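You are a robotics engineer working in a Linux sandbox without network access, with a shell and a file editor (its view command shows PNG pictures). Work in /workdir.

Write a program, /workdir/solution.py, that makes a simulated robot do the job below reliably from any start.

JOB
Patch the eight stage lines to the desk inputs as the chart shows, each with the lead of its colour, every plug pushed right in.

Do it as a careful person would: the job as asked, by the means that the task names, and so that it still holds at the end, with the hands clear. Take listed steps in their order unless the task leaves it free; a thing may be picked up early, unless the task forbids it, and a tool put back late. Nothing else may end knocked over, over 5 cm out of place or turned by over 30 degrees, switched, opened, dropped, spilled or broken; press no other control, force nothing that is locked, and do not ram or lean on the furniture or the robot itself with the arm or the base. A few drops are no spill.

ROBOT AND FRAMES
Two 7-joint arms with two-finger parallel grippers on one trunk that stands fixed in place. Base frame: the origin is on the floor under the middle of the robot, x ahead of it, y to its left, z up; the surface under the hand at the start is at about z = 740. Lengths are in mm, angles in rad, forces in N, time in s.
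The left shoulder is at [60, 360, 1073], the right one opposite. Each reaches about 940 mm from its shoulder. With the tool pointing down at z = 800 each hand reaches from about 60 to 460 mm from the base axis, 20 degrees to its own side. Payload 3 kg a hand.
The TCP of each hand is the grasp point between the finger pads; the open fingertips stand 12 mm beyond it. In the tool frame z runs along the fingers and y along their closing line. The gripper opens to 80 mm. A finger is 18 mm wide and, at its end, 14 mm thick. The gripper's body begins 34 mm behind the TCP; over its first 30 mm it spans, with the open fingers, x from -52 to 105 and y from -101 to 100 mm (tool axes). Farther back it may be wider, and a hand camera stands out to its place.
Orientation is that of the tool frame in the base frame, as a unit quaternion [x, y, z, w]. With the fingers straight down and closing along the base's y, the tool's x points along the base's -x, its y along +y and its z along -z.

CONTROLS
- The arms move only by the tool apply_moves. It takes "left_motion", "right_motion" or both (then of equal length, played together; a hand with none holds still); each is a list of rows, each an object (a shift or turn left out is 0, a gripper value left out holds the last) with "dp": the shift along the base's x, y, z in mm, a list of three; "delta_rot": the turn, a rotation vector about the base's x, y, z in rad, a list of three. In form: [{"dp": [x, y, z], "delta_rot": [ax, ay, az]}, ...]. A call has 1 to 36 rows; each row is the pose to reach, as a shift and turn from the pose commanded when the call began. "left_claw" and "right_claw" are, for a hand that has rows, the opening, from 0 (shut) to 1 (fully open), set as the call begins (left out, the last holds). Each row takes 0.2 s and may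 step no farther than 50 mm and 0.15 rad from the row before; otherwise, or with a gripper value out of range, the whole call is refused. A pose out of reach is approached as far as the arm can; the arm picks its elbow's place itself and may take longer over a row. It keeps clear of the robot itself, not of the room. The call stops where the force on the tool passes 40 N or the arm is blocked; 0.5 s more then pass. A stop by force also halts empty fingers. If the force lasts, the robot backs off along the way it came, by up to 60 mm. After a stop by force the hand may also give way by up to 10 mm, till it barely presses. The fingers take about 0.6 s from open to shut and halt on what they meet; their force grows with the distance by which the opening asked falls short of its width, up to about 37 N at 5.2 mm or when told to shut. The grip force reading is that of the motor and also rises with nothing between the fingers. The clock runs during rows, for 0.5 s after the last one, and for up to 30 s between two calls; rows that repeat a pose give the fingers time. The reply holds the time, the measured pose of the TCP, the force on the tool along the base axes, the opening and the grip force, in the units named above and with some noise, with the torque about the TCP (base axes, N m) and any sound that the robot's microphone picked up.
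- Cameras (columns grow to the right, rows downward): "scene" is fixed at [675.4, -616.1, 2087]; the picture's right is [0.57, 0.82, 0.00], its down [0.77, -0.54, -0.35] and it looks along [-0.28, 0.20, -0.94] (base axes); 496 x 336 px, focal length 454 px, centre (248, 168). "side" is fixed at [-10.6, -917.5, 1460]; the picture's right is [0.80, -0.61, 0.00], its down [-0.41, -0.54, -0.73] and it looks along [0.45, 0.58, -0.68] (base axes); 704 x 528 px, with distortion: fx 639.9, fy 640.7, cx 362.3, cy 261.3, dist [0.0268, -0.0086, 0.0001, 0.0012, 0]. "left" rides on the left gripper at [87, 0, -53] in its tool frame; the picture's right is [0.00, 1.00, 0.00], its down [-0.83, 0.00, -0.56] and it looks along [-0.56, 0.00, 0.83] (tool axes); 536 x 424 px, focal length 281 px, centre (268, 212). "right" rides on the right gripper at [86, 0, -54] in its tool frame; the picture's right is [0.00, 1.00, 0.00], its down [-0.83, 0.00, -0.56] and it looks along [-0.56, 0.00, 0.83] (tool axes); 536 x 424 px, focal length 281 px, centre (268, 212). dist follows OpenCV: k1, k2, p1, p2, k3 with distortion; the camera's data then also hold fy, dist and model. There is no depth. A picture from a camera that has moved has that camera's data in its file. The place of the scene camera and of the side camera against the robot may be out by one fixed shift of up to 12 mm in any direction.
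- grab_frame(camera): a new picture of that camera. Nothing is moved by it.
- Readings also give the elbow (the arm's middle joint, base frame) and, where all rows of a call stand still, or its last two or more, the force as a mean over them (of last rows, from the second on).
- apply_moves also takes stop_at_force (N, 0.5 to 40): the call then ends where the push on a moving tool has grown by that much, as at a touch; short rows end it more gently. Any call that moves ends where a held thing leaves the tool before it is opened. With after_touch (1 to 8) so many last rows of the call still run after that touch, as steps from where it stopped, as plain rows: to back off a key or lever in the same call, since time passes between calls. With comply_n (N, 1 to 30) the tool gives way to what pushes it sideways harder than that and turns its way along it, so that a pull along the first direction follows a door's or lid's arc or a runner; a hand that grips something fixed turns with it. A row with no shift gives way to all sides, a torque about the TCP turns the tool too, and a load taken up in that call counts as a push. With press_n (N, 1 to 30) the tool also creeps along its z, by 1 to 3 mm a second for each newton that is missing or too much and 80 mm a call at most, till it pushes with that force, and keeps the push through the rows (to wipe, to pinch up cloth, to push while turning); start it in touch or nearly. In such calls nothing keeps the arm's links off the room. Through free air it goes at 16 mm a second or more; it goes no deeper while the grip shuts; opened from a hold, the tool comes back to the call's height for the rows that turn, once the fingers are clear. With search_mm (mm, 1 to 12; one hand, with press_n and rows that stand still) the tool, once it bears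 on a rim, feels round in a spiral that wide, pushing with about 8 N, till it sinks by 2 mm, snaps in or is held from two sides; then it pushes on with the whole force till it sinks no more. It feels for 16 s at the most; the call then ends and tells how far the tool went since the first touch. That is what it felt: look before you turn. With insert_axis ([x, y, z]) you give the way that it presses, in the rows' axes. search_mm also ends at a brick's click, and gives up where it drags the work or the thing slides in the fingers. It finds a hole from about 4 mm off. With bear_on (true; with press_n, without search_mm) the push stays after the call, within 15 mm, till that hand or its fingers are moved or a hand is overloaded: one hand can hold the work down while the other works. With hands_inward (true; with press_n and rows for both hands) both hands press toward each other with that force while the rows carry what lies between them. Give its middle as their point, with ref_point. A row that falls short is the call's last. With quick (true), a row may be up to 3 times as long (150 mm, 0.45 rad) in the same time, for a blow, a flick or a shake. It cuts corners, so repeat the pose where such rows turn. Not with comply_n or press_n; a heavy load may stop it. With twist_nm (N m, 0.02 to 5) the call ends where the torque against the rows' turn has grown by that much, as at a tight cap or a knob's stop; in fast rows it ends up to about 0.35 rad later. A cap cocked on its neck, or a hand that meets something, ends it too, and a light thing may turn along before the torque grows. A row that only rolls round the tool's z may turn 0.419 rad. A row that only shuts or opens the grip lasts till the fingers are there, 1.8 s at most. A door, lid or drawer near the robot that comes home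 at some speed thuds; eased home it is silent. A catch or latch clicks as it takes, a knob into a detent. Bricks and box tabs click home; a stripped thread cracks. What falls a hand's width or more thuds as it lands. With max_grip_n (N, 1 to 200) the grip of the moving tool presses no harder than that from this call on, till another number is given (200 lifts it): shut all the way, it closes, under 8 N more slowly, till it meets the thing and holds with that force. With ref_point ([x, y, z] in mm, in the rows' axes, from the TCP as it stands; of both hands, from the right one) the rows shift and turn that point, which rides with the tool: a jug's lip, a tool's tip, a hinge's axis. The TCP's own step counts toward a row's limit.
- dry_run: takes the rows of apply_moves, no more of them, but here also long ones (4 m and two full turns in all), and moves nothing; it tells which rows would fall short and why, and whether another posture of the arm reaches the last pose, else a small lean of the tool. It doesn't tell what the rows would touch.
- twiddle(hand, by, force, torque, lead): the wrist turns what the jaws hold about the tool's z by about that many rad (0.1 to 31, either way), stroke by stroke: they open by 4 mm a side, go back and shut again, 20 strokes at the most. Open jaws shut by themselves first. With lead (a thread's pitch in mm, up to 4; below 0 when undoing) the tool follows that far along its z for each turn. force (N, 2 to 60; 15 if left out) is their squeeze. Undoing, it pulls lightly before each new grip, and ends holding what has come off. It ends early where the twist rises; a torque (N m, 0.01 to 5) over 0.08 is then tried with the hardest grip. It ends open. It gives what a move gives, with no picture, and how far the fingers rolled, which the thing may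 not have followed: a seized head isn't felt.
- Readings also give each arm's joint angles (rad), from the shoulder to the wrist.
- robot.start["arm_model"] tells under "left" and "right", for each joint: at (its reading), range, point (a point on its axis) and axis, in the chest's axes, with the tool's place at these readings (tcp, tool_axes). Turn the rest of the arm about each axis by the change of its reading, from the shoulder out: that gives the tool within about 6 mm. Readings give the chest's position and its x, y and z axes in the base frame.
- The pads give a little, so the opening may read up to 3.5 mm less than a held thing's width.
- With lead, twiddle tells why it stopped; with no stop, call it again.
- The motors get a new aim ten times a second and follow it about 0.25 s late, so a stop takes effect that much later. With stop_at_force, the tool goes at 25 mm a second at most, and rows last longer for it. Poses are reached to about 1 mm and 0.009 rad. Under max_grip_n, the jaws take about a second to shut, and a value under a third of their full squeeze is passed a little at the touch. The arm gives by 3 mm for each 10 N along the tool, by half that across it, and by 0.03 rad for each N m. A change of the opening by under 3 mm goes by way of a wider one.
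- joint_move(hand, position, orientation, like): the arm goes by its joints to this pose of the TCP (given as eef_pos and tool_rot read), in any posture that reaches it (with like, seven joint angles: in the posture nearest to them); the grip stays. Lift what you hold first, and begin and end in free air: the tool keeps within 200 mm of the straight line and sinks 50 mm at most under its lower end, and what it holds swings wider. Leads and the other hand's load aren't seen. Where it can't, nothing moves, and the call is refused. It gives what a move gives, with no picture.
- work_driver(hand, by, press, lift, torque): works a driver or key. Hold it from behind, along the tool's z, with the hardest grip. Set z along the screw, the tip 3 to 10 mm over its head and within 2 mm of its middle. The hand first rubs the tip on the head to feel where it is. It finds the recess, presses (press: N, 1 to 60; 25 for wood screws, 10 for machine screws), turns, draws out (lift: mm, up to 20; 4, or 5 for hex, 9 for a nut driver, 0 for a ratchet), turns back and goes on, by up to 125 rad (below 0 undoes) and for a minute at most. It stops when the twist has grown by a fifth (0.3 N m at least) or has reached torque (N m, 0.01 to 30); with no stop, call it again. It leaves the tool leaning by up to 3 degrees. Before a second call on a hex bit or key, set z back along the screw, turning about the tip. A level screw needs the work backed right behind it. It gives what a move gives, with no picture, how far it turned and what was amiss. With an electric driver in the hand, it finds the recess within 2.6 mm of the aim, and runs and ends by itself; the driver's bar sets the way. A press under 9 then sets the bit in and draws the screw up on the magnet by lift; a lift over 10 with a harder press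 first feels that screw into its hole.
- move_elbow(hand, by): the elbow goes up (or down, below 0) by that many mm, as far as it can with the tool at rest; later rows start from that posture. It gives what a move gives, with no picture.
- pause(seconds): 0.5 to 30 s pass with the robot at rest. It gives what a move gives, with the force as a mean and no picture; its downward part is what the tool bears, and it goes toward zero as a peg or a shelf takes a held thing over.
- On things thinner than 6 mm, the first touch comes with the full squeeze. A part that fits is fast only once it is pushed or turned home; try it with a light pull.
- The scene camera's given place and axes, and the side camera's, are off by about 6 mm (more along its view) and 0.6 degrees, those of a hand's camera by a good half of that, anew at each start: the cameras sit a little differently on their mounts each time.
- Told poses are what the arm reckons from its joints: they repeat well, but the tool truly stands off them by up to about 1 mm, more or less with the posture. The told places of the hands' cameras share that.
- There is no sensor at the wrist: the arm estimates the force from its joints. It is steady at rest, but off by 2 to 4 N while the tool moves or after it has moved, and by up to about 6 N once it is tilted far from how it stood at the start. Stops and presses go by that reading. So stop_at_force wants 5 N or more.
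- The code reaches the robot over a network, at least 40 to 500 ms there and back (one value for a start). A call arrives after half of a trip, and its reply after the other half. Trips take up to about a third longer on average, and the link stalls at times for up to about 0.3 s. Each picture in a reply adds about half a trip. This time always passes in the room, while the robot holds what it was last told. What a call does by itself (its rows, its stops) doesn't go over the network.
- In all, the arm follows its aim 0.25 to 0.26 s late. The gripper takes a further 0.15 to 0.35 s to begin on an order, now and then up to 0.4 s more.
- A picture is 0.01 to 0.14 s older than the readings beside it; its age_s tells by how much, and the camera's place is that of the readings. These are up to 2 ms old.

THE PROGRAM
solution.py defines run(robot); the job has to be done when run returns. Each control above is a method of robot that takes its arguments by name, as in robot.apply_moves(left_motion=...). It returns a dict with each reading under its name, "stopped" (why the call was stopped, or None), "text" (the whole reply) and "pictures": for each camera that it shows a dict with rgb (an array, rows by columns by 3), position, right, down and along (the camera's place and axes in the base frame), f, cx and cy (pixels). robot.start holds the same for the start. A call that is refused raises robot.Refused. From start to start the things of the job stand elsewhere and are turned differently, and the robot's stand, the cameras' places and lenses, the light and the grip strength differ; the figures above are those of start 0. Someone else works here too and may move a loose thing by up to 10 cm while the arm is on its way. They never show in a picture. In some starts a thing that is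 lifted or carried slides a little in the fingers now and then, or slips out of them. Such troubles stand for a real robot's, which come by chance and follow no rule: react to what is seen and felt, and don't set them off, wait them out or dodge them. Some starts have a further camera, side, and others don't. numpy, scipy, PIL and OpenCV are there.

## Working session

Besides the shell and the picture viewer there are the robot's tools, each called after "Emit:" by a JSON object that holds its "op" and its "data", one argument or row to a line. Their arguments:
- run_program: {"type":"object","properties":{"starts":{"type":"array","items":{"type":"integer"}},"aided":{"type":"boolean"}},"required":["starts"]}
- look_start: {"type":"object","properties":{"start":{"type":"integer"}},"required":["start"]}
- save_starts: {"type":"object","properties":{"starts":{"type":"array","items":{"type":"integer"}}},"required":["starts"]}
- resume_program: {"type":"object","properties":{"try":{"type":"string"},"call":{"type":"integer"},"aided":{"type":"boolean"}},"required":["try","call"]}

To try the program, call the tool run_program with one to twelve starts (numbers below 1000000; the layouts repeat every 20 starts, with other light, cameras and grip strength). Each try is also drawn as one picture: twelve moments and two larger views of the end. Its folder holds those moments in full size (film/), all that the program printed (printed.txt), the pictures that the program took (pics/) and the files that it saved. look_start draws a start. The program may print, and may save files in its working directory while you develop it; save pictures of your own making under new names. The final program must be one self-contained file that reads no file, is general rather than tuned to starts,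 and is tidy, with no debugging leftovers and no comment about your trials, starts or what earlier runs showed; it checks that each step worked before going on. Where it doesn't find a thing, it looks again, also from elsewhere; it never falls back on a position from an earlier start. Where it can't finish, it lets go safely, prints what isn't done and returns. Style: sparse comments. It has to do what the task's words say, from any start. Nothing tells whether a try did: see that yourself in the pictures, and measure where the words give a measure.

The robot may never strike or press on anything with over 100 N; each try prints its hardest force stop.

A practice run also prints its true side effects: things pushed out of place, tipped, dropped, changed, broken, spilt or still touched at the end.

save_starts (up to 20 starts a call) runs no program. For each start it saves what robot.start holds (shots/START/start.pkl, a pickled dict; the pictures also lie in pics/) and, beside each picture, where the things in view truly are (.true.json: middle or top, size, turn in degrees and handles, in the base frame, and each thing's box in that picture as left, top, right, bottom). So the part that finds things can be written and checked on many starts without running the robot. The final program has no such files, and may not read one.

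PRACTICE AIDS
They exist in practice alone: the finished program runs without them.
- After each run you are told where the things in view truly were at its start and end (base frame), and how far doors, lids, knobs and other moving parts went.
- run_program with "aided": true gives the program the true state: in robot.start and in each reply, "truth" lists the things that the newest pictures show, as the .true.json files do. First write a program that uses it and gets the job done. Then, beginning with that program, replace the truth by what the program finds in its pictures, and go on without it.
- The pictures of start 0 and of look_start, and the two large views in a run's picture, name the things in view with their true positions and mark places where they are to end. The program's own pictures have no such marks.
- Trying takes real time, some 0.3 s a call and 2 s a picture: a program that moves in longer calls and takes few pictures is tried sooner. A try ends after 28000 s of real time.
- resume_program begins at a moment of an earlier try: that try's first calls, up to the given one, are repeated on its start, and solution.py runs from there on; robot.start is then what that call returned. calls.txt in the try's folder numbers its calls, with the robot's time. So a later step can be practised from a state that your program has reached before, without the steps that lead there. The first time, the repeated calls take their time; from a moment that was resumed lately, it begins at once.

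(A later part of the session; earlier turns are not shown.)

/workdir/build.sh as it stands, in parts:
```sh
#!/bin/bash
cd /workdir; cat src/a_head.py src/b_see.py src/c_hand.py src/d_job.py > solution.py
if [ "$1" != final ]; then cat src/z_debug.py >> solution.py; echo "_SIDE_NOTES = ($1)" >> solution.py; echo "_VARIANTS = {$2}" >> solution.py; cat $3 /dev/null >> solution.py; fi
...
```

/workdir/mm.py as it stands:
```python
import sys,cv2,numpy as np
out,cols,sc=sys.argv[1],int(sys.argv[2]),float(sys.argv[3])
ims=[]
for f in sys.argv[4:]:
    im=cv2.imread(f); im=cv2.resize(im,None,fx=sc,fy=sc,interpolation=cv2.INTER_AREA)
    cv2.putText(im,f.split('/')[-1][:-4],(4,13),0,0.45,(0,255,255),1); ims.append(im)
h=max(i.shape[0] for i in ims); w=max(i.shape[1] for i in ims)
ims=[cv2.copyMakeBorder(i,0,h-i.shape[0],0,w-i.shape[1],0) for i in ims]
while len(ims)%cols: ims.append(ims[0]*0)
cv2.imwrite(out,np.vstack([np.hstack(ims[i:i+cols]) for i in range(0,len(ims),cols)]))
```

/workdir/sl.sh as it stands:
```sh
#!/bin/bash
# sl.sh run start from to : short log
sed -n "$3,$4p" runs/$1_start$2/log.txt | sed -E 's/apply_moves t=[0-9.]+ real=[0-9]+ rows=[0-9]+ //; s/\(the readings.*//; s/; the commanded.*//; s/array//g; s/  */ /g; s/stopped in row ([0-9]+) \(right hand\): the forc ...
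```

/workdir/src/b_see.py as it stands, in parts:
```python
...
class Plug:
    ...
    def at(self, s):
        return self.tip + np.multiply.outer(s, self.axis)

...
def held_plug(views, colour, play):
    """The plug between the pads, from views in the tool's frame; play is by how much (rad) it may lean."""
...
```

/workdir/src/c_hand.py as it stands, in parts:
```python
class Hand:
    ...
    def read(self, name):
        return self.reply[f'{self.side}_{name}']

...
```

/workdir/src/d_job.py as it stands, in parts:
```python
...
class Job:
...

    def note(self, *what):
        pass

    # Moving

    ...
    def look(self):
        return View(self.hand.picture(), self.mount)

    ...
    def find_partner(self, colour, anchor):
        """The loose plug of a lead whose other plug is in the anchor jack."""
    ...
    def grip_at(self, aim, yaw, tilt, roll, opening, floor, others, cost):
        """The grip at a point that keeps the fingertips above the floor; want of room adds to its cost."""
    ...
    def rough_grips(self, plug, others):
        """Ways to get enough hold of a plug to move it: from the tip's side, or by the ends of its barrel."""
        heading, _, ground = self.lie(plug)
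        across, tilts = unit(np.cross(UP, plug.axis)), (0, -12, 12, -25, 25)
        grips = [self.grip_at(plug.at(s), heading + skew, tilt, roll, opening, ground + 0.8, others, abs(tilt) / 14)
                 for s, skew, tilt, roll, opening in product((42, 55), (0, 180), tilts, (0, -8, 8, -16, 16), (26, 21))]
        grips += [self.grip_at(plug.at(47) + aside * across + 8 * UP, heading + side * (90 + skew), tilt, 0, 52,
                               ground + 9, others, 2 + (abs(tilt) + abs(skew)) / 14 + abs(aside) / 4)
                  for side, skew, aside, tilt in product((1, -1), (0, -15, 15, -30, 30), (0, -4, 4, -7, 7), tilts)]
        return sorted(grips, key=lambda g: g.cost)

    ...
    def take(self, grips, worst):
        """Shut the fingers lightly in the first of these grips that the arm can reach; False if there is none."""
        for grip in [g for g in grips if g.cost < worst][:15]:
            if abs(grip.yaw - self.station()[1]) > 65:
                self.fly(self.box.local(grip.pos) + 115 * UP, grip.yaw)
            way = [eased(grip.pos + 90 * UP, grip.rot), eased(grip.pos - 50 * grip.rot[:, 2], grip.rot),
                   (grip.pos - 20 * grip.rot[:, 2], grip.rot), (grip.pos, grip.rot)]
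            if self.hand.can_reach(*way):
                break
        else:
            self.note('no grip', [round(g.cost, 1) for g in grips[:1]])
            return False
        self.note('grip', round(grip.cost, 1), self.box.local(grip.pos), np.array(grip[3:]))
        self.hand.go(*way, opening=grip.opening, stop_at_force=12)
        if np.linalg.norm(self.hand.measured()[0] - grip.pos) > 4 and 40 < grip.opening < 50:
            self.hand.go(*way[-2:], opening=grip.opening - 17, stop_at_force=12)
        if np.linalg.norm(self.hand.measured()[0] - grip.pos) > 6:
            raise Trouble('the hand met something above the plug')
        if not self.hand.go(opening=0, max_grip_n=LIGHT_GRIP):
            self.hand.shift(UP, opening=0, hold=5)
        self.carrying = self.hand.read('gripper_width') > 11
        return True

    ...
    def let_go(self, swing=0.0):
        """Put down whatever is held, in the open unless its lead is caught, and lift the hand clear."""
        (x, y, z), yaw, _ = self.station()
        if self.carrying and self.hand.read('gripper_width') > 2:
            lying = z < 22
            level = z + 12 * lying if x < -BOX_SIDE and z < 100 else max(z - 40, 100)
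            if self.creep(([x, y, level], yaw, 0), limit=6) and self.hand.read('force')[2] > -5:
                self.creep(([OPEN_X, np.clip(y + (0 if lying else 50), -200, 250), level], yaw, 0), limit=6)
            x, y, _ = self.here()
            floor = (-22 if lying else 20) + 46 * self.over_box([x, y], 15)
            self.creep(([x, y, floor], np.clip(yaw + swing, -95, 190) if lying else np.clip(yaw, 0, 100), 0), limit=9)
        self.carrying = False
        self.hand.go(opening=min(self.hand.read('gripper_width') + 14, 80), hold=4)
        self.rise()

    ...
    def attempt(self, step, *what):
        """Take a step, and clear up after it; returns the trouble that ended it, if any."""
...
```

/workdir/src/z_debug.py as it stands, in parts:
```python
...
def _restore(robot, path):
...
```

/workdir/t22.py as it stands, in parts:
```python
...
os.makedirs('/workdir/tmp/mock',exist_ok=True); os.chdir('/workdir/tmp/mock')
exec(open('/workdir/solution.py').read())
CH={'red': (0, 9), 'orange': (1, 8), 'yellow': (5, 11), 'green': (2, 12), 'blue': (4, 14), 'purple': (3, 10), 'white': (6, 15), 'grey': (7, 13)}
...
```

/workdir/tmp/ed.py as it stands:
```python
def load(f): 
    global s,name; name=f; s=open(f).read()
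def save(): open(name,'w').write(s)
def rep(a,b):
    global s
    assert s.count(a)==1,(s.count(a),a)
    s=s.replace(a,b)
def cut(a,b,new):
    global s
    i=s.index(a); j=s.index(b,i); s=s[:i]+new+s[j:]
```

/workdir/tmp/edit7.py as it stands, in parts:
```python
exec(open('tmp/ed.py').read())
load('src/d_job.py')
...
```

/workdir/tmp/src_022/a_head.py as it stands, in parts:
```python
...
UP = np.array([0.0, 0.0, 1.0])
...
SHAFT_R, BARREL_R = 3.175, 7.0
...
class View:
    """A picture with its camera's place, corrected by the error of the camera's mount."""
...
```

View /workdir/tmp/o.png

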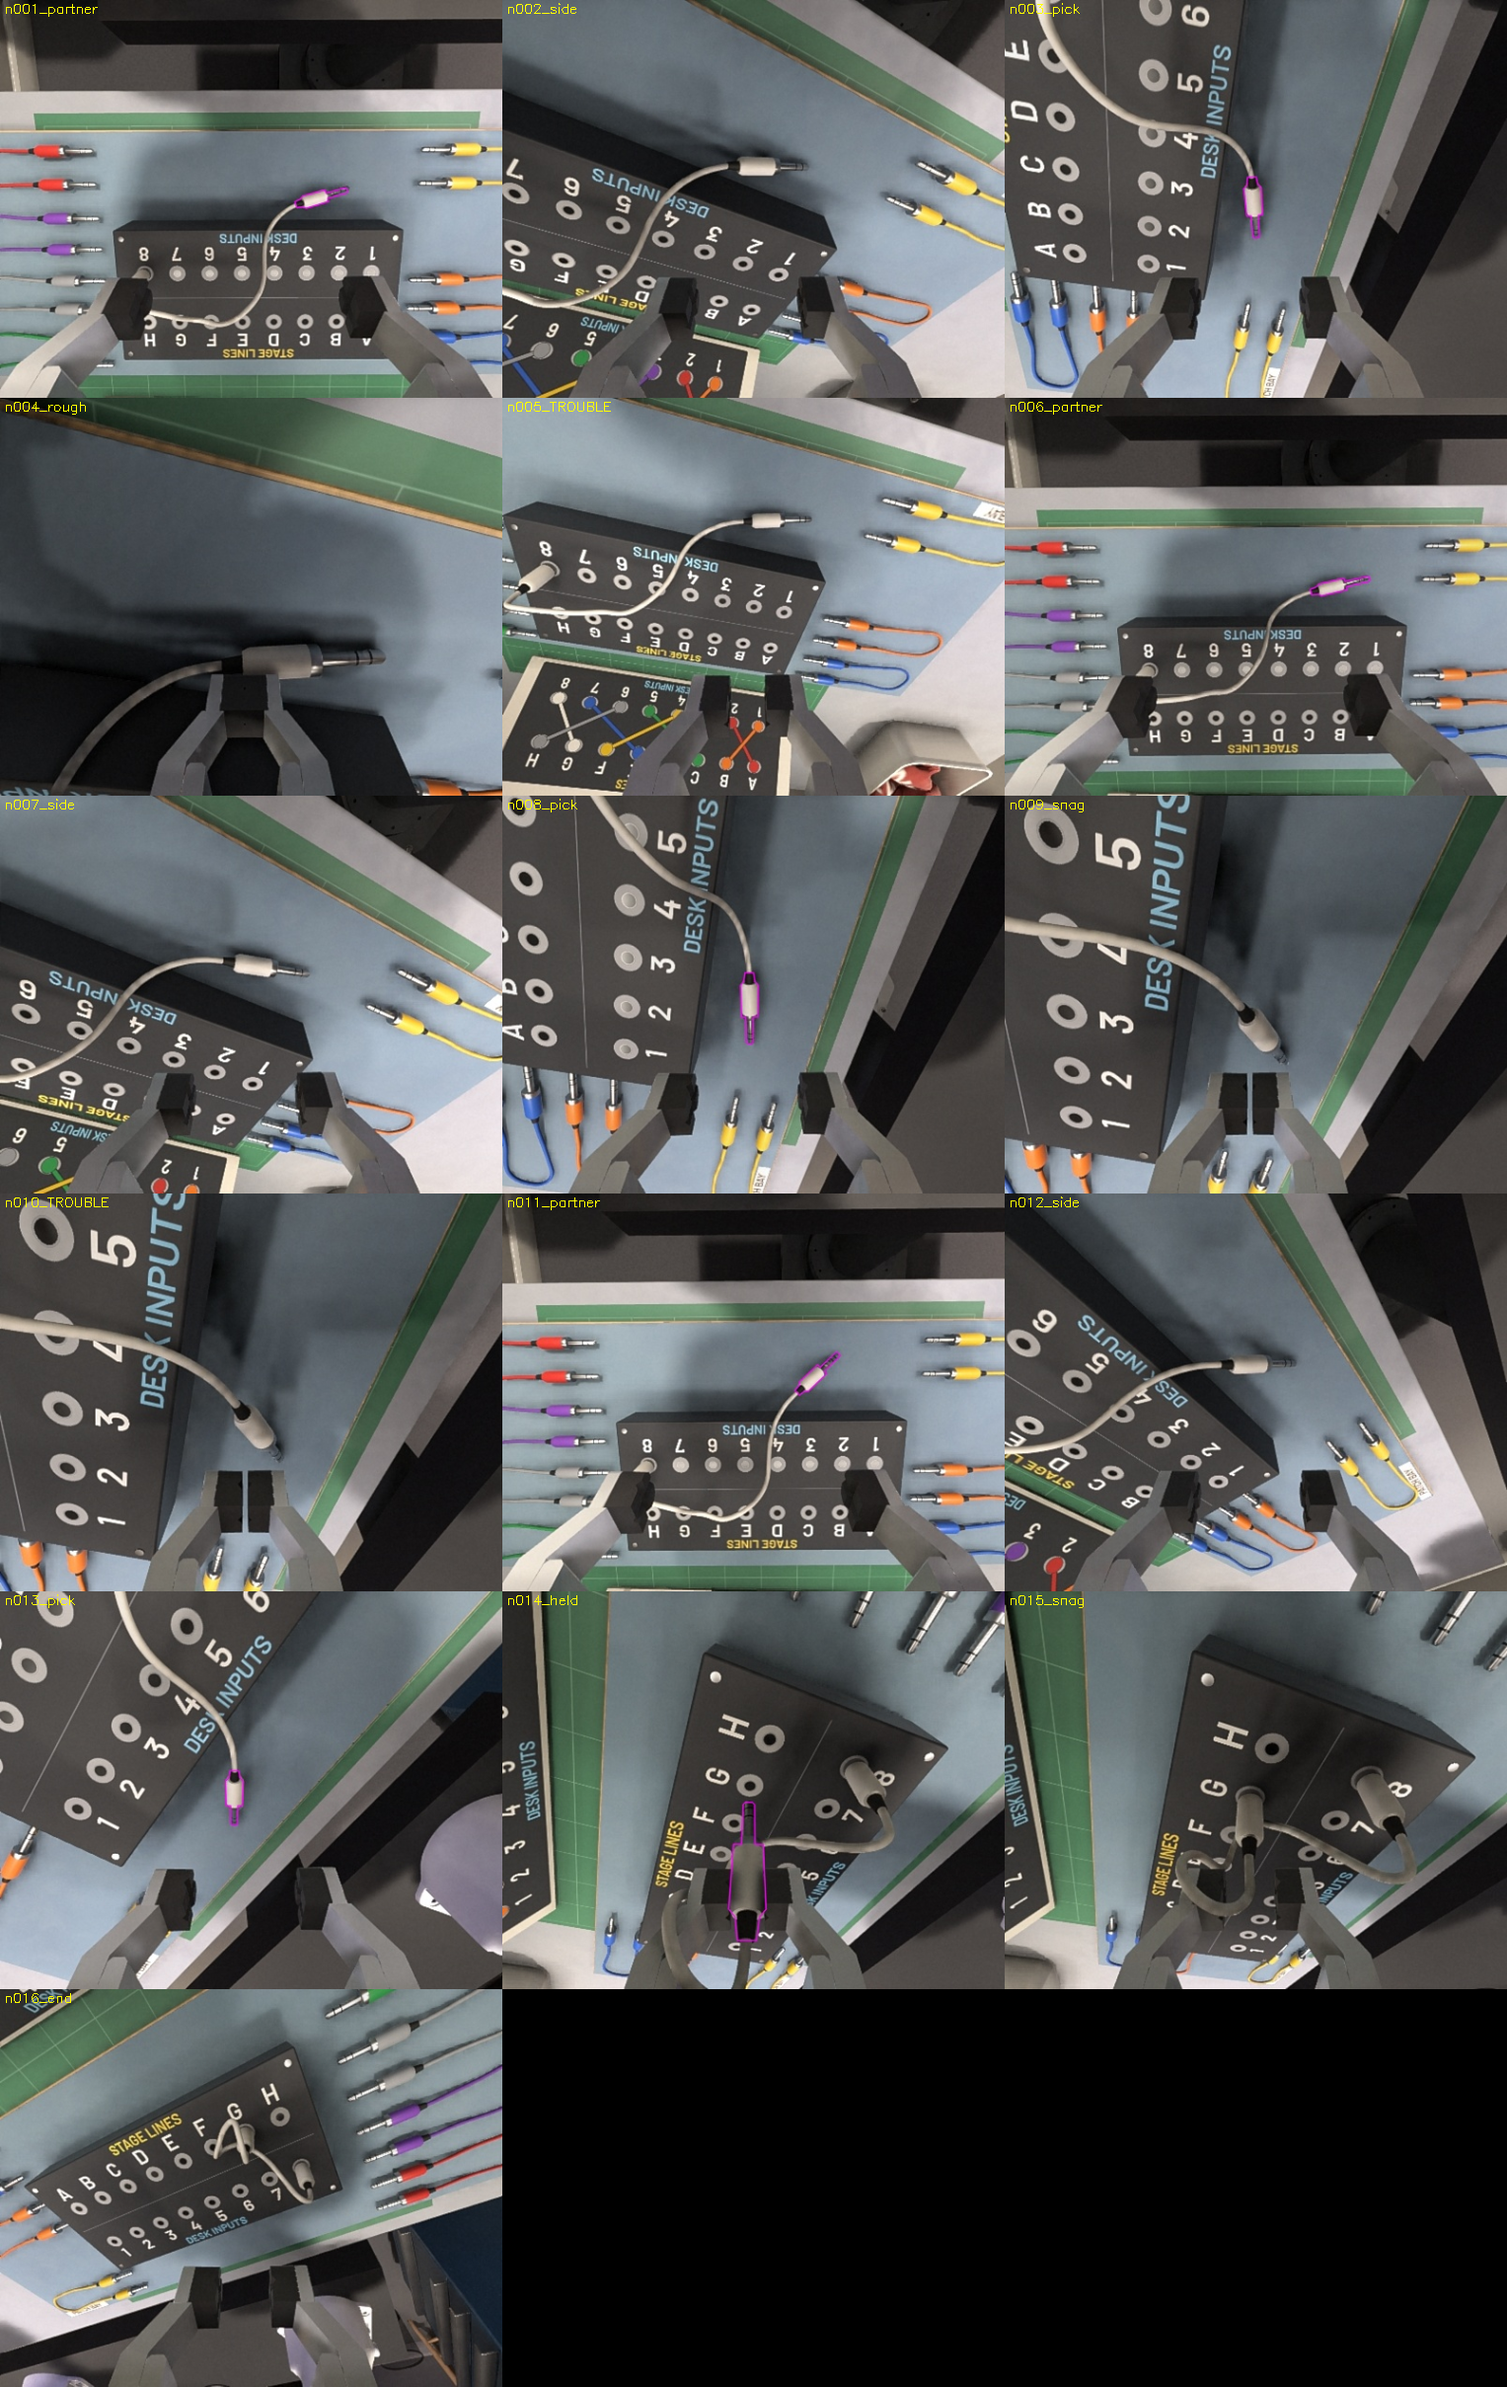

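```bash
cd /workdir; cat > tmp/edit8.py <<'EOF'
exec(open('tmp/ed.py').read())
load('src/d_job.py')
rep("""        grips += [self.grip_at(plug.at(47) + aside * across + 8 * UP, heading""","""        top = np.r_[plug.at(47)[:2], self.box.origin[2] + ground + 2 * BARREL_R]
        grips += [self.grip_at(top + aside * across, heading""")
rep("ground + 9, others","ground + 8.5, others")
rep("if self.carrying and self.hand.read('gripper_width') > 2:","if self.carrying and self.hand.read('gripper_width') > 4:")
save()
EOF
python3 tmp/edit8.py; cat > tmp/res1.py <<'EOF'


def run(robot):
    job = _restore(robot, '020_start41/n013_partner.pkl')
    job.attempt(job.plug_one, 'white', False)
    job.find_partner('white', 15)
    job.note('end', job.look(), [])
EOF
./build.sh "" "" tmp/res1.py; sed -n 80,86p runs/020_start41/calls.txt; sed -n 92,102p runs/020_start41/log.txt | cut -c1-120
```

```text
80 189.7 s apply_moves
81 192.6 s apply_moves
82 194.2 s apply_moves
83 194.5 s grab_frame
84 196.1 s apply_moves
85 196.4 s grab_frame
86 199.2 s apply_moves
    #77 apply_moves t=183.3 real=325 rows=2 p=[ -31.4 -108.1   73.8] F=[1.3, -0.9, -1.0] w=19.9 q=[-1.2, -0.6, 1.5, 2.7,
    #78 apply_moves t=187.2 real=329 rows=3 p=[ -31.8 -108.1  141.6] F=[3.1, -0.6, -3.4] w=19.9 q=[-1.0, -0.7, 1.2, 2.7,
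n011_snag [] [ -31.8 -108.1  141.6]
    #80 apply_moves t=189.7 real=332 rows=6 p=[ -30.7 -108.   116.4] F=[0.7, 1.3, -1.3] w=19.9 q=[-1.0, -0.5, 1.2, 2.8, 
    #81 apply_moves t=192.6 real=335 rows=2 p=[ -30.8 -107.9  169.8] F=[1.1, -0.8, 0.6] w=19.9 q=[-0.9, -0.6, 1.0, 2.7, 
    #82 apply_moves t=194.2 real=337 rows=4 p=[-112.6 -118.5  169.6] F=[1.7, 0.9, -2.3] w=79.9 q=[-0.6, -0.8, 0.8, 2.9, 
    box 1.0 0.75 [ 0.9 -0.3  0. ] 0.04
n012_inspect []
    stands 8 0.4 1.5
    #84 apply_moves t=196.1 real=340 rows=3 p=[-89.9  -9.4 170.3] F=[-1.4, -0.4, -0.7] w=79.9 q=[-0.8, -0.5, 1.1, 2.6, 0
    box 1.0 0.87 [ 0.6 -0.2  0. ] -0.08
```

Emit:
{"op": "resume_program", "data": {
  "try": "020_start41",
  "call": 84
}}

```text
start 41: the program ran to its end; ended at 258 s after 26 calls; force stops 0; side effects: none; picture: runs/024_start41/film.png
truly, at the start (base frame, mm): red patch lead middle [323.0, -538.0, 752.0]; red plug middle [304.0, -441.0, 756.0], turned 0.0 degrees; red plug middle [342.0, -441.0, 756.0], turned -180.0 degrees; orange patch lead middle [478.0, 98.0, 752.0]; orange plug middle [460.0, 1.0, 756.0], turned -179.0 degrees; orange plug middle [498.0, 1.0, 756.0], turned -1.0 degrees; green patch lead middle [558.0, -537.0, 752.0]; green plug middle [538.0, -441.0, 756.0], turned -2.0 degrees; green plug middle [576.0, -441.0, 756.0], turned -1.0 degrees; purple patch lead middle [402.0, -538.0, 752.0]; purple plug middle [382.0, -441.0, 756.0], turned -180.0 degrees; purple plug middle [420.0, -441.0, 756.0], turned 0.0 degrees; blue patch lead middle [557.0, 98.0, 752.0]; blue plug middle [538.0, 1.0, 756.0], turned 0.0 degrees; blue plug middle [576.0, 1.0, 756.0], turned -180.0 degrees; yellow patch lead middle [322.0, 98.0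, 752.0]
truly, at the end (base frame, mm): red patch lead middle [323.0, -538.0, 752.0]; red plug middle [304.0, -441.0, 756.0], turned 0.0 degrees; red plug middle [342.0, -441.0, 756.0], turned 180.0 degrees; orange patch lead middle [478.0, 98.0, 752.0]; orange plug middle [460.0, 1.0, 756.0], turned -179.0 degrees; orange plug middle [498.0, 1.0, 756.0], turned -79.0 degrees; green patch lead middle [558.0, -537.0, 752.0]; green plug middle [538.0, -441.0, 756.0], turned 2.0 degrees; green plug middle [576.0, -441.0, 756.0], turned 2.0 degrees; purple patch lead middle [402.0, -538.0, 752.0]; purple plug middle [382.0, -441.0, 756.0], turned 180.0 degrees; purple plug middle [420.0, -441.0, 756.0], turned 0.0 degrees; blue patch lead middle [557.0, 98.0, 752.0]; blue plug middle [538.0, 1.0, 756.0], turned -2.0 degrees; blue plug middle [576.0, 1.0, 756.0], turned -179.0 degrees; yellow patch lead middle [322.0, 98.0, 752.0]
```

```bash
cd /workdir; W=200 ./sl.sh 024 41 1 100; python3 mm.py tmp/o.png 3 0.9 runs/024_start41/n00[1-6]*.jpg
```

```text
 #2 p=[-89.3 -8.3 168.9] F=[1.6, 0.5, -2.4] w=79.9
 box 1.0 0.83 [-0.3 0.3 0. ] 0.04
n001_partner [('white', ([-101., -24., -40.]), 'hd', 112, 'sl', 3, 0.63)]
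 #4 p=[-99.8 -29.1 170. ] F=[0.3, -2.7, -1.8] w=42.0
 #5 p=[-99.7 -29.1 83.6] F=[3.3, -1.9, -0.5] w=42.0
n002_side []
 #7 p=[-99.5 -28.5 83.6] F=[2.0, -0.1, -0.4] w=42.0
n003_pick [('white', ([-101., -23., -42.]), 'hd', 112, 'sl', 0, 0.62)]
no grip [np.float64(19.7)]
 #9 p=[-100. -28.9 170.5] F=[0.5, -0.3, -1.1] w=42.0
 #10 p=[-105.1 -22.5 169.7] F=[0.9, -0.4, -1.5] w=42.0
 #11 p=[-105.7 -21.6 86.2] F=[-0.3, -0.9, -2.9] w=42.0
 #12 dry every row is in reach
grip 3.1 [-105.8 -22. -28. ] [21.6 0. 52. ]
 #13 p=[-105.3 -22.1 -26.6] F=[0.1, 0.0, 6.1] w=52.3
 #14 p=[-105.8 -19.4 -25.9] F=[0.4, 3.7, 11.4] w=36.2
n004_rough []
 #16 p=[-106. -21.8 -16.5] F=[1.5, -0.6, -3.5] w=32.4
 #17 p=[-146. -22.2 -16.5] F=[2.2, -0.1, -2.8] w=32.4
 #18 p=[-145.9 -22. -22.3] F=[2.0, 1.4, -2.1] w=32.4
 #19 p=[-146. -21.8 -22.3] F=[1.1, 1.3, -2.7] w=46.3
 #20 p=[-146.1 -22.1 169.8] F=[1.1, 1.1, -1.9] w=46.3
n005_TROUBLE [] the plug had to be moved first
 #22 p=[-146. -22.2 169.6] F=[0.7, 0.5, -2.4] w=60.2
 #23 p=[-146. -22.2 169.6] F=[0.2, 0.2, -2.5] w=60.2
 #24 p=[-89.2 -8.3 170.1] F=[-0.1, 0.7, -0.8] w=79.9
 box 1.0 0.86 [-0. 0.7 0. ] 0.06
n006_partner [('white', ([-141., -26., -40.]), 'hd', 124, 'sl', 4, 0.61)]
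n007_end []
```

View /workdir/tmp/o.png

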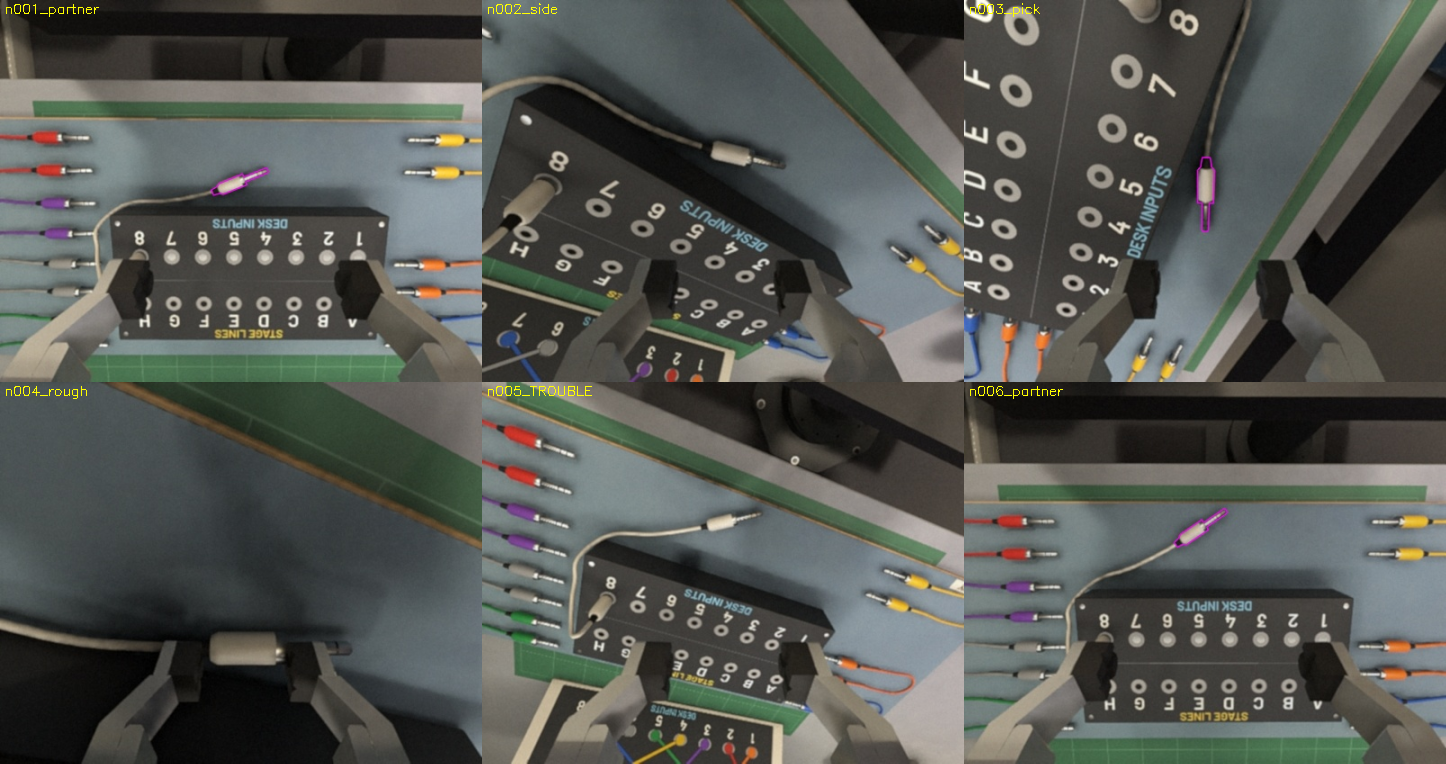

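```bash
cd /workdir; cat > tmp/edit9.py <<'EOF'
exec(open('tmp/ed.py').read())
load('src/d_job.py')
rep("ground + 8.5, others","ground + 9.2, others")
rep("grip.pos) > 6:","grip.pos) > 5:")
save()
EOF
python3 tmp/edit9.py; cat > t29.py <<'EOF'
import pickle,numpy as np
from multiprocessing import Pool
exec(open('src/a_head.py').read()+open('src/b_see.py').read())
S=[s for s in pickle.load(open('tmp/ins.pkl','rb')) if not s[0]['swept']]
def one(s):
    a=s[0]; o=pickle.load(open(a['f']+'.pkl','rb')); v=View(o['pictures']['right'],o['mount'])
    p=held_plug([v],a['col'],0.04)
    return a['tip'][0],p.tip[0],a['lean'],np.degrees(p.axis[0]),a['tip'][2],p.tip[2],a['sc'],p.score,a['dep']>=8.5
if __name__=='__main__':
    R=np.array(Pool(2).map(one,S),float); np.set_printoptions(precision=2,suppress=True)
    for m in (R[:,8]>0,R[:,8]==0): print(m.sum(),R[m].mean(0),R[m].std(0),'dx',(R[m,1]-R[m,0]).mean(),(R[m,1]-R[m,0]).std())
EOF
time python3 t29.py
cat > build.sh <<'EOF'
#!/bin/bash
cd /workdir; cat src/a_head.py src/b_see.py src/c_hand.py src/d_job.py > solution.py
if [ "$1" != final ]; then cat src/z_debug.py >> solution.py; echo "_SIDE_NOTES = ($1)" >> solution.py; echo "_VARIANTS = {$2}" >> solution.py; cat $3 /dev/null >> solution.py
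else python3 - <<'PY'
import re
s=open('solution.py').read()
s=s.replace("    def note(self, *what):\n        pass\n\n","")
s=re.sub(r'(?m)^ *self\.note\(.*\n','',s)
open('solution.py','w').write(s)
PY
fi
python3 -c "import ast;ast.parse(open('solution.py').read())"
EOF
./build.sh final; grep -c note solution.py; wc -l solution.py; awk 'length>125' solution.py | wc -l; python3 -m pyflakes solution.py 2>&1 | head
```

```text
164 [ 2.49  1.8  -1.85 -1.72 62.1  62.81  0.61  0.63  1.  ] [1.12 1.47 1.05 1.28 3.24 3.24 0.12 0.12 0.  ] dx -0.6943669262005124 1.2265591767077422
37 [ 3.02  1.49 -2.35 -1.6  61.09 61.81  0.5   0.52  0.  ] [2.07 2.25 1.83 1.92 2.58 2.52 0.1  0.11 0.  ] dx -1.5310005727488274 1.8611110562902906
0
1336 solution.py
2
python3.13: No module named pyflakes
real	0m10.879s
user	0m17.623s
sys	0m0.950s
```

```bash
cd /workdir; sed -n '/^LANE_X/,/def bring_round/p' solution.py
```

```text
LANE_X = -125.0
CARRY_Z, CLEAR_Z, CROSS_Z = 360.0, 170.0, 145.0
LIGHT_GRIP, FULL_GRIP = 12, 200
TRAIL_YAW, FAR_YAW, BACK_YAW = -60, 110, 90
OPEN_X = -146.0
FAIR_GRIP, WORST_GRIP = 5.5, 10.5
SURE = 0.5
LOOSE = 4.0
LOOSE_GIVE = 2.5
SEATED_Z = GRIP_AT + 4 - SHAFT_END
PRESSED_Z = (40.0, 75.0)
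SWEEP_R = 18.0
# For a plug that a cable blocks: how far to turn the hand, and from which side to sweep.
RETRIES = ((50, None), (0, 90), (-50, 270), (75, 0), (0, 180), (-100, 45), (50, 225))

Grip = namedtuple('Grip', 'cost pos rot yaw tilt opening')

# How a lead's first plug is brought in: the x along which the other one is trailed, and the yaw at the jack.
Style = namedtuple('Style', 'trail_x yaw')
IN_THE_OPEN, ALONG_THE_WALL, UNDER_A_LOOP = Style(-120, -70), Style(-128, -70), Style(-100, -22)


class Trouble(Exception):
    """A step did not work."""


class OutOfReach(Trouble):
    """A loose plug cannot be taken from where it is."""


class Lost(Trouble):
    """A lead is nowhere to be seen."""


def toward_camera(yaw):
    return -np.array([np.cos(np.radians(yaw)), np.sin(np.radians(yaw)), 0.0])


class Job:
    """Places are in the box's frame; a station is (place, yaw, tilt)."""

    def __init__(self, robot):
        self.robot = robot
        self.hand = Hand(robot, 'right')
        self.mount = np.zeros(6)
        self.box = self.desk = self.chart = self.lettering = None
        self.last_seen = {colour: [] for colour in PALETTE}
        self.seated = {}
        self.blocked, self.tugged = set(), set()
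        self.missed = []
        self.carrying = False

    # Moving

    def here(self):
        return self.box.local(self.hand.pos)

    def station(self):
        x, y, z = self.hand.rot[:, 0] @ self.box.axes
        return self.here(), (np.degrees(np.arctan2(-y, -x)) + 135) % 360 - 135, np.degrees(np.arcsin(z))

    def pose(self, place, yaw, tilt=0.0):
        return eased(self.box.world(place), self.box.tool(yaw, tilt))

    def route(self, *stations):
        """Poses from here through the stations, turning the wrist by way of the yaws between."""
        poses, last = [], np.r_[self.station()]
        for station in stations:
            goal = np.r_[tuple(station)]
            count = int(np.ceil(max(np.linalg.norm((goal - last)[:3]) / 140, abs(goal[3] - last[3]) / 24, 1)))
            poses += [self.pose(p[:3], p[3], p[4]) for p in np.linspace(last, goal, count + 1)[1:]]
            last = goal
        return poses

    def move(self, *poses, **options):
        if not self.hand.go(*poses, **options):
            raise Trouble('the arm did not get there')

    def creep(self, *stations, limit=8):
        """Go slowly; False where something holds the hand back."""
        return self.hand.go(*self.route(*stations), stop_at_force=limit)

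    def fly(self, goal, yaw, tilt=0.0, **options):
        """Take the empty hand to a station by way of a level above the leads."""
        if self.here()[2] < CLEAR_Z - 15:
            self.rise()
        over = np.r_[goal[:2], max(goal[2], CLEAR_Z)]
        self.move(*self.route((over, yaw, tilt)), **options)
        if goal[2] < over[2] and not self.creep((goal, yaw, tilt), limit=14):
            raise Trouble('the hand met something on its way down')

    def rise(self):
        """Lift the hand; where a lead has caught on it, sink, and turn or tip the hand back to shed it."""
        (x, y, _), yaw, tilt = self.station()
        turns, tips = [(0, 45, 0), (0, 95, 0)], [(50, 0, 40)]
        ways = (tips + turns if self.carrying else turns + tips) + [(0, -45, 0), (85, 30, 45), (85, -40, 45), (-35, 0, -10)]
        for ahead, swing, tip in ways:
            place, now, tilt = self.station()
            if self.creep((np.r_[place[:2], max(place[2], CLEAR_Z)], now, tilt), limit=5):
                return
            self.tugged.update(jack for jack in self.seated if abs(JACKS[jack, 1] - y) < 55)
            aside = [x, y, 0] + ahead * toward_camera(yaw + swing)
            floor = 62 if self.over_box(aside, 25) else 35
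            aside[2] = max(self.here()[2] - 25 - tip, floor)
            self.creep((aside, np.clip(yaw + swing, -95, 200), tip), limit=7)
        self.creep(([x, y, 80], yaw, 0), ([x, y, CLEAR_Z], yaw, 0), limit=25)

    def unwind(self):
        """Bring the elbow back over the shoulder if the arm has wound itself round."""
        if abs(self.hand.read('joint angles')[2]) > 1.2:
            self.fly([-70, np.clip(self.here()[1], -100, 100), 280], 0)
            bearing = float(np.arctan2(*(self.hand.pos - SHOULDER)[1::-1]))
            self.hand.swing_to(self.hand.pos, self.hand.rot, [bearing / 2, -0.4, bearing / 2, 2.5, 0.0, 1.0, bearing])

    # Seeing

    def look(self):
        return View(self.hand.picture(), self.mount)

    def survey(self):
        """Find the box and the leads, calibrate the hand camera and read the chart."""
        Hand(self.robot, 'left').go(([330, 560, 1130], tool(0)))
        for y in (-280, -140, -420, -280):
            self.hand.go(([410, y, 1100], tool(0)))
            view = self.look()
            score, self.box = find_box(view, [500, y])
            if score > 0.5 and self.measure(view):
                break
        else:
            raise Trouble('the patch box is not in sight')
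        for place, tilt in (([0, 0, 205], -22), ([-30, 40, 230], -18), ([20, -40, 190], -28), ([-40, 0, 260], -10)):
            self.fly(place, 0, tilt)
            self.chart = read_chart(self.look())
            if self.chart:
                return
        raise Trouble('the chart cannot be read')

    def measure(self, first_view):
        views = [first_view]
        for station in (([20, 0, 110], 0, 15), ([0, 60, 110], -60, 0), ([10, 230, 170], 0, 20),
                        ([0, 90, 95], 90, 0), ([0, -70, 95], 90, 0), ([10, -230, 170], 0, 20)):
            self.move(*self.route(station), opening=80)
            views.append(self.look())
        mount, box, error = calibrate(views, self.box)
        if error > 0.8:
            return False
        self.mount, self.box, self.desk = mount, box, box
        self.lettering = panel_lettering(views, box)
        for colour in PALETTE:
            found = [p for view, y in ((views[3], 240), (views[6], -240))
                     for p in self.plugs_in([view], colour, [-20, y, BOARD], 220)]
            self.last_seen[colour] = sorted(found, key=lambda p: -p.score)[:2]
        return True

    def box_in(self, view):
        """The box as this view shows it; if it has been shifted, that is its place from now on."""
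        shown = panel_print(view, self.box)[1].mean()
        if shown < 0.45:
            return self.box
        like, box = match_panel(view, self.box, self.lettering, 7, np.arange(-2.5, 2.6, 0.5))
        if like < 0.2 and shown > 0.75:
            like, box = match_panel(view, self.box, self.lettering, 130, np.arange(-40, 41, 2))
        if like < 0.3:
            return self.box
        if np.linalg.norm(box.world(JACKS) - self.box.world(JACKS), axis=1).max() > 4:
            self.box = box
        return box

    def clearance(self, points, others=()):
        """Least distance from points to the box, the plugs in it, the chart and some loose plugs."""
        x, y, z = self.desk.local(points).T
        gap = np.maximum((CHART_FOOT - x) * np.cos(CHART_LEAN) + (z - BOARD) * np.sin(CHART_LEAN), np.abs(y) - CHART_END)
        x, y, z = self.box.local(points).T
        gap = np.minimum(gap, np.max([np.abs(x) - BOX_SIDE, np.abs(y) - BOX_END, z + 1], 0))
        for jack in self.seated:
            beside = np.hypot(x - JACKS[jack, 0], y - JACKS[jack, 1]) - BARREL_R
            gap = np.minimum(gap, np.maximum(beside, z - (BOOT_END - SHAFT_END)))
        for plug in others:
            s = np.clip((points - plug.tip) @ plug.axis, 0, BOOT_END)
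            radius = np.where((s > SHAFT_END - 4) & (s < BARREL_END + 4), BARREL_R, SHAFT_R)
            gap = np.minimum(gap, np.linalg.norm(points - plug.at(s), axis=1) - radius + LOOSE_GIVE)
        return gap.min()

    def plugs_in(self, views, colour, around, half, **options):
        """Loose plugs of a colour that the views show, best first."""
        good = []
        for plug in find_plugs(views, self.box.world(around), half, colour, **options):
            feat, brighter = barrel_colour(views[-1], plug)
            white, grey = (0.8, (0.42, 0.9)) if self.on_box(plug) else (0.3, (-0.6, 0.42))
            shade = {'white': brighter > white, 'grey': grey[0] < brighter < grey[1]}.get(colour, True)
            in_sight = self.clearance(np.linspace(plug.middle, views[-1].pos, 80)) > 1
            if plug.score > 0.42 and colour_misfit(feat, colour) < 1 and shade and in_sight:
                good.append(plug)
        return good

    def plugs_about(self, view, colour, spot, half, **options):
        """Loose plugs on the board or on the box, each on the level that fits it better; best first."""
        on_box = [p for p in self.plugs_in([view], colour, [0, 0, 0], BOX_END + 30, **options)
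                  if p.score > 0.51 and self.on_box(p) and not self.in_jack(view, p)]
        found = self.plugs_in([view], colour, [*spot, BOARD], half, **options) + on_box
        return distinct(view, found)

    def on_box(self, plug):
        place = self.box.local(plug.at(SHAFT_END + 5))
        return self.over_box(place, 5) and place[2] > BOARD / 4

    def in_jack(self, view, plug):
        """Whether what looks like a loose plug is one that stands in a jack."""
        return any(apart(view, plug.middle, self.box.world(JACKS[jack] + 20 * UP)) < 14
                   for jack, colour in self.seated.items() if colour == plug.colour or {colour, plug.colour} == {'white', 'grey'})

    def misses(self, plug):
        return sum(np.linalg.norm(plug.middle - spot) < 12 for spot in self.missed)

    def find_lead(self, colour):
        """The plug of a loose lead that is the easier to take; a doubtful one only if there is no other."""
        def merit(plug):
            return plug.score - 0.05 * self.misses(plug) - 0.06 * self.on_box(plug)

        spots = [self.box.local(plug.middle)[:2] for plug in self.last_seen[colour]]
        found = []
        for x, y in spots + [(LANE_X, 150), (LANE_X, -100), (0, 250), (0, -250), (40, 0), (LANE_X, 330), (LANE_X, -300)]:
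            self.fly([np.clip(x + 40, -90, 40), y, CLEAR_Z], 0, 25, opening=80)
            view = self.look()
            self.box_in(view)
            seen = self.plugs_about(view, colour, (x, y), 240)
            if max(map(merit, seen), default=0) < SURE:
                seen += self.plugs_about(view, colour, (x, y), 240, slopes=(0.25, 0.5))
            found = sorted(distinct(view, found + seen), key=merit, reverse=True)[:2]
            if found and merit(found[0]) > SURE:
                break
        if not found:
            raise Lost('the lead is not in sight')
        self.last_seen[colour] = found
        return min(found, key=lambda p: min(self.grips(p)[0].cost, WORST_GRIP) + 4 * self.misses(p) - 8 * p.score
                   + 3 * (p.score < SURE) + 2 * self.on_box(p) + abs(self.box.local(p.middle)[0]) / 100)

    def find_partner(self, colour, anchor):
        """The loose plug of a lead whose other plug is in the anchor jack."""
        def merit(plug):
            place = self.box.local(plug.middle)
            within = 30 < np.linalg.norm((place - JACKS[anchor])[:2]) < 280 and place[0] > BOARD_EDGE - 38
            return within * (plug.score - 0.25 * (place[0] > -BOX_SIDE) - 0.1 * self.misses(plug))

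        y = JACKS[anchor, 1]
        for place, yaw in (([-90, y + 110, CLEAR_Z], 0), ([-90, y - 60, CLEAR_Z], 0), ([-110, y + 120, CLEAR_Z], 90),
                           ([60, y, CLEAR_Z + 30], 0)):
            self.fly(place, yaw, 25, opening=80)
            view = self.look()
            self.box_in(view)
            found = self.plugs_about(view, colour, (place[0] - 35, y), 300, slopes=(0.05, 0.4, 0.8), count=8)
            found = sorted((p for p in found if merit(p) > 0.3), key=merit, reverse=True)
            if found:
                return found[0]
        raise OutOfReach('the second plug is not in sight')

    def inspect(self, jacks, enough):
        """How far the plug in each of these jacks stands out of it; None where no view shows it."""
        views, lifts = [], {}
        for jack in jacks:
            for yaw in (0, -45, 45, 90, -85, 140, None):
                evidence, lift = standing_out(views, self.box.world(JACKS[jack]), self.seated[jack])
                if evidence > enough * (2 if lift > LOOSE else 1) or yaw is None:
                    break
                with suppress(Trouble):
                    self.fly(JACKS[jack] + 85 * toward_camera(yaw) + CLEAR_Z * UP, yaw, 5, opening=80)
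                views.append(self.look())
                self.box_in(views[-1])
            lifts[jack] = lift if evidence else None
        return lifts

    # Handling

    @staticmethod
    def over_box(place, margin=0):
        return abs(place[0]) < BOX_SIDE + margin and abs(place[1]) < BOX_END + margin

    def grip_at(self, aim, yaw, tilt, roll, opening, floor, others, cost):
        """The grip at a point that keeps the fingertips above the floor; want of room adds to its cost."""
        yaw = (yaw + 125) % 360 - 125
        rot = self.box.tool(yaw, tilt, roll)
        aim = aim - rot[:, 2] * (PAD_DEPTH - 1.5)
        fingers = FINGER_POINTS[opening] @ rot.T
        x, _, z = self.desk.local(aim + fingers).T
        least = max(floor - (z + BOARD_THICKNESS * (x < BOARD_EDGE)).min(), 0)
        cost += abs(roll) / 10 + max(42 - opening, 0) / 25 + (opening < 20) + max(abs(yaw + self.box.yaw - 35) - 135, 0) / 12
        grips = []
        for back in (least, least + 1.2, least + 2.5):
            pos = aim - rot[:, 2] * back
            body = pos + HAND_POINTS @ rot.T
            room = min(self.clearance(body), self.box.local(body)[:, 2].min() - BOARD - 8)
            tight = 3 * max(1.5 - room, 0) + 2 * max(3 - self.clearance(pos + fingers, others), 0)
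            folded = max(218 - wrist_room(pos - 20 * rot[:, 2], rot), 0) / 5
            grips.append(Grip(cost + tight + folded + 0.35 * max(back - 1.5, 0) ** 2, pos, rot, yaw, tilt, opening))
            if room > 1.5:
                break
        return min(grips, key=lambda g: g.cost)

    def lie(self, plug):
        """The yaw that has the camera on a plug's cable side, the plug's slope and the level under it."""
        x, y, z = plug.axis @ self.box.axes
        return np.degrees(np.arctan2(-y, -x)), np.degrees(np.arcsin(z)), 0.0 if self.on_box(plug) else BOARD

    def grips(self, plug, others=()):
        """Ways to grip a plug with the camera on the cable's side, best first."""
        heading, slope, ground = self.lie(plug)
        grips = []
        for skew, droop, roll in product((0, -15, 15, -30, 30), (0, -6, 12, 26, 42), (0, -4, 4, -8, 8, -14, 14, -21, 21)):
            cost = (abs(skew) + abs(droop)) / 14 + 0.6 * (skew > 0)
            grips += [self.grip_at(plug.at(GRIP_AT), heading + skew, min(slope, 30) - droop, roll, opening, ground + 0.8,
                                   others, cost) for opening in ((46,) if skew else (42, 26, 21, 18))]
            if grips[0].cost < 0.1:
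                break
        return sorted(grips, key=lambda g: g.cost)

    def rough_grips(self, plug, others):
        """Ways to get enough hold of a plug to move it: from the tip's side, or by the ends of its barrel."""
        heading, _, ground = self.lie(plug)
        across, tilts = unit(np.cross(UP, plug.axis)), (0, -12, 12, -25, 25)
        grips = [self.grip_at(plug.at(s), heading + skew, tilt, roll, opening, ground + 0.8, others, abs(tilt) / 14)
                 for s, skew, tilt, roll, opening in product((42, 55), (0, 180), tilts, (0, -8, 8, -16, 16), (26, 21))]
        top = np.r_[plug.at(47)[:2], self.box.origin[2] + ground + 2 * BARREL_R]
        grips += [self.grip_at(top + aside * across, heading + side * (90 + skew), tilt, 0, 52,
                               ground + 9.2, others, 2 + (abs(tilt) + abs(skew)) / 14 + abs(aside) / 4)
                  for side, skew, aside, tilt in product((1, -1), (0, -15, 15, -30, 30), (0, -4, 4, -7, 7), tilts)]
        return sorted(grips, key=lambda g: g.cost)

    def look_closely(self, plug):
        """A plug and its neighbours as a look from its side and one along it show them."""
        place, grip = self.box.local(plug.middle), self.grips(plug)[0]
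        above = self.box.local(grip.pos) + 115 * UP
        self.fly(above, grip.yaw - np.copysign(75, grip.yaw), -5, opening=42)
        side = self.look()
        if not self.creep((above, grip.yaw, np.clip(grip.tilt, 0, 15)), limit=10):
            raise Trouble('the hand met something above the plug')
        view = self.look()
        around = np.r_[place[:2], 0 if self.on_box(plug) else BOARD]
        lifts = (-BOARD_THICKNESS, 0, 10) if place[0] < BOARD_EDGE + 25 else (0, 10)
        for views in ([side, view], [view], [side]):
            alike = self.plugs_in(views, plug.colour, around, 60, slopes=(0, 0.14, 0.3, 0.55, 0.8),
                                  lifts=lifts if len(views) > 1 else (0,), count=4)
            near = [p for p in alike if np.linalg.norm((p.middle - plug.middle)[:2]) < 22 and p.axis @ plug.axis > 0.5]
            if near:
                break
        if not near:
            raise Trouble('the plug is not where it was seen')
        others = alike + [p for p in find_plugs([view], self.box.world(around), 70) if p.score > 0.52]
        return near[0], [p for p in others if np.linalg.norm((p.middle - near[0].middle)[:2]) > 14]

    def take(self, grips, worst):
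        """Shut the fingers lightly in the first of these grips that the arm can reach; False if there is none."""
        for grip in [g for g in grips if g.cost < worst][:15]:
            if abs(grip.yaw - self.station()[1]) > 65:
                self.fly(self.box.local(grip.pos) + 115 * UP, grip.yaw)
            way = [eased(grip.pos + 90 * UP, grip.rot), eased(grip.pos - 50 * grip.rot[:, 2], grip.rot),
                   (grip.pos - 20 * grip.rot[:, 2], grip.rot), (grip.pos, grip.rot)]
            if self.hand.can_reach(*way):
                break
        else:
            return False
        self.hand.go(*way, opening=grip.opening, stop_at_force=12)
        if np.linalg.norm(self.hand.measured()[0] - grip.pos) > 4 and 40 < grip.opening < 50:
            self.hand.go(*way[-2:], opening=grip.opening - 17, stop_at_force=12)
        if np.linalg.norm(self.hand.measured()[0] - grip.pos) > 5:
            raise Trouble('the hand met something above the plug')
        if not self.hand.go(opening=0, max_grip_n=LIGHT_GRIP):
            self.hand.shift(UP, opening=0, hold=5)
        self.carrying = self.hand.read('gripper_width') > 11
        return True

    def pick(self, plug):
        """Grip a plug by its barrel. One that lies badly is only taken hold of, to be put down in the open."""
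        self.missed.append(plug.middle)
        plug, others = self.look_closely(plug)
        grips = self.grips(plug, others)
        if not self.take(grips, FAIR_GRIP):
            if self.take(self.rough_grips(plug, others), WORST_GRIP):
                heading = (self.lie(plug)[0] + 125) % 360 - 125
                self.let_go(np.clip(heading, -60, 110) - heading)
                raise Trouble('the plug had to be moved first')
            if not self.take(grips, WORST_GRIP):
                raise OutOfReach('the plug lies where the hand cannot grip it')
        if self.hand.read('gripper_width') > 15:
            self.hand.shift(12 * UP + 8 * plug.axis, hold=4, stop_at_force=8)
        self.check_hold()
        self.missed.clear()

    def check_hold(self):
        if not 11 < self.hand.read('gripper_width') < 16:
            raise Trouble('no plug between the fingers')

    def style(self, colour):
        """A hand that stays nearly square to the box pushes the loops of other leads back from the jack."""
        y = JACKS[self.chart[colour][1], 1]
        if any(np.prod(JACKS[list(self.chart[other]), 1] - y) < 0 for other in PALETTE if self.done(other)):
            return UNDER_A_LOOP
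        return ALONG_THE_WALL if y < -2 * PITCH else IN_THE_OPEN

    def wall_spot(self, colour):
        """Where along the box's near wall this lead's plugs are swung upright."""
        return min(JACKS[self.chart[colour][1], 1] + 40, 136)

    def in_lane(self, colour):
        """For the other loose leads that lie in the lane ahead of this one's spot: (nearest y, colour)."""
        points = [(self.box.local(plug.at(s)), other) for other, plugs in self.last_seen.items() if other != colour
                  for plug in plugs for s in (0, BOOT_END)]
        return sorted((y, other) for (x, y, _), other in points if x < LANE_X + 35 and y > self.wall_spot(colour) - 70)

    def lay_out(self, colour, x):
        """Lift the whole lead, and trail its other plug along the lane before the box."""
        y = self.wall_spot(colour)
        land = max(min([y + 290, 400] + [ahead - 45 for ahead, _ in self.in_lane(colour)]), y + 140)
        (x0, y0, _), yaw, _ = self.station()
        self.last_seen[colour] = []
        self.move(*self.route(([x0, y0, CARRY_Z], yaw, 0)), step=35)
        self.move(*self.route(([LANE_X, y0, CARRY_Z], yaw, 0), ([x, land, CARRY_Z], TRAIL_YAW, 0)), hold=2)
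        self.check_hold()
        arc = [([x, land + (y - land) * t, z], TRAIL_YAW, 0) for t, z in ((0.1, 265), (0.35, 225), (0.7, 150), (0.93, 95))]
        self.move(*self.route(*arc), step=30)
        self.check_hold()

    def bring_round(self, y):
```

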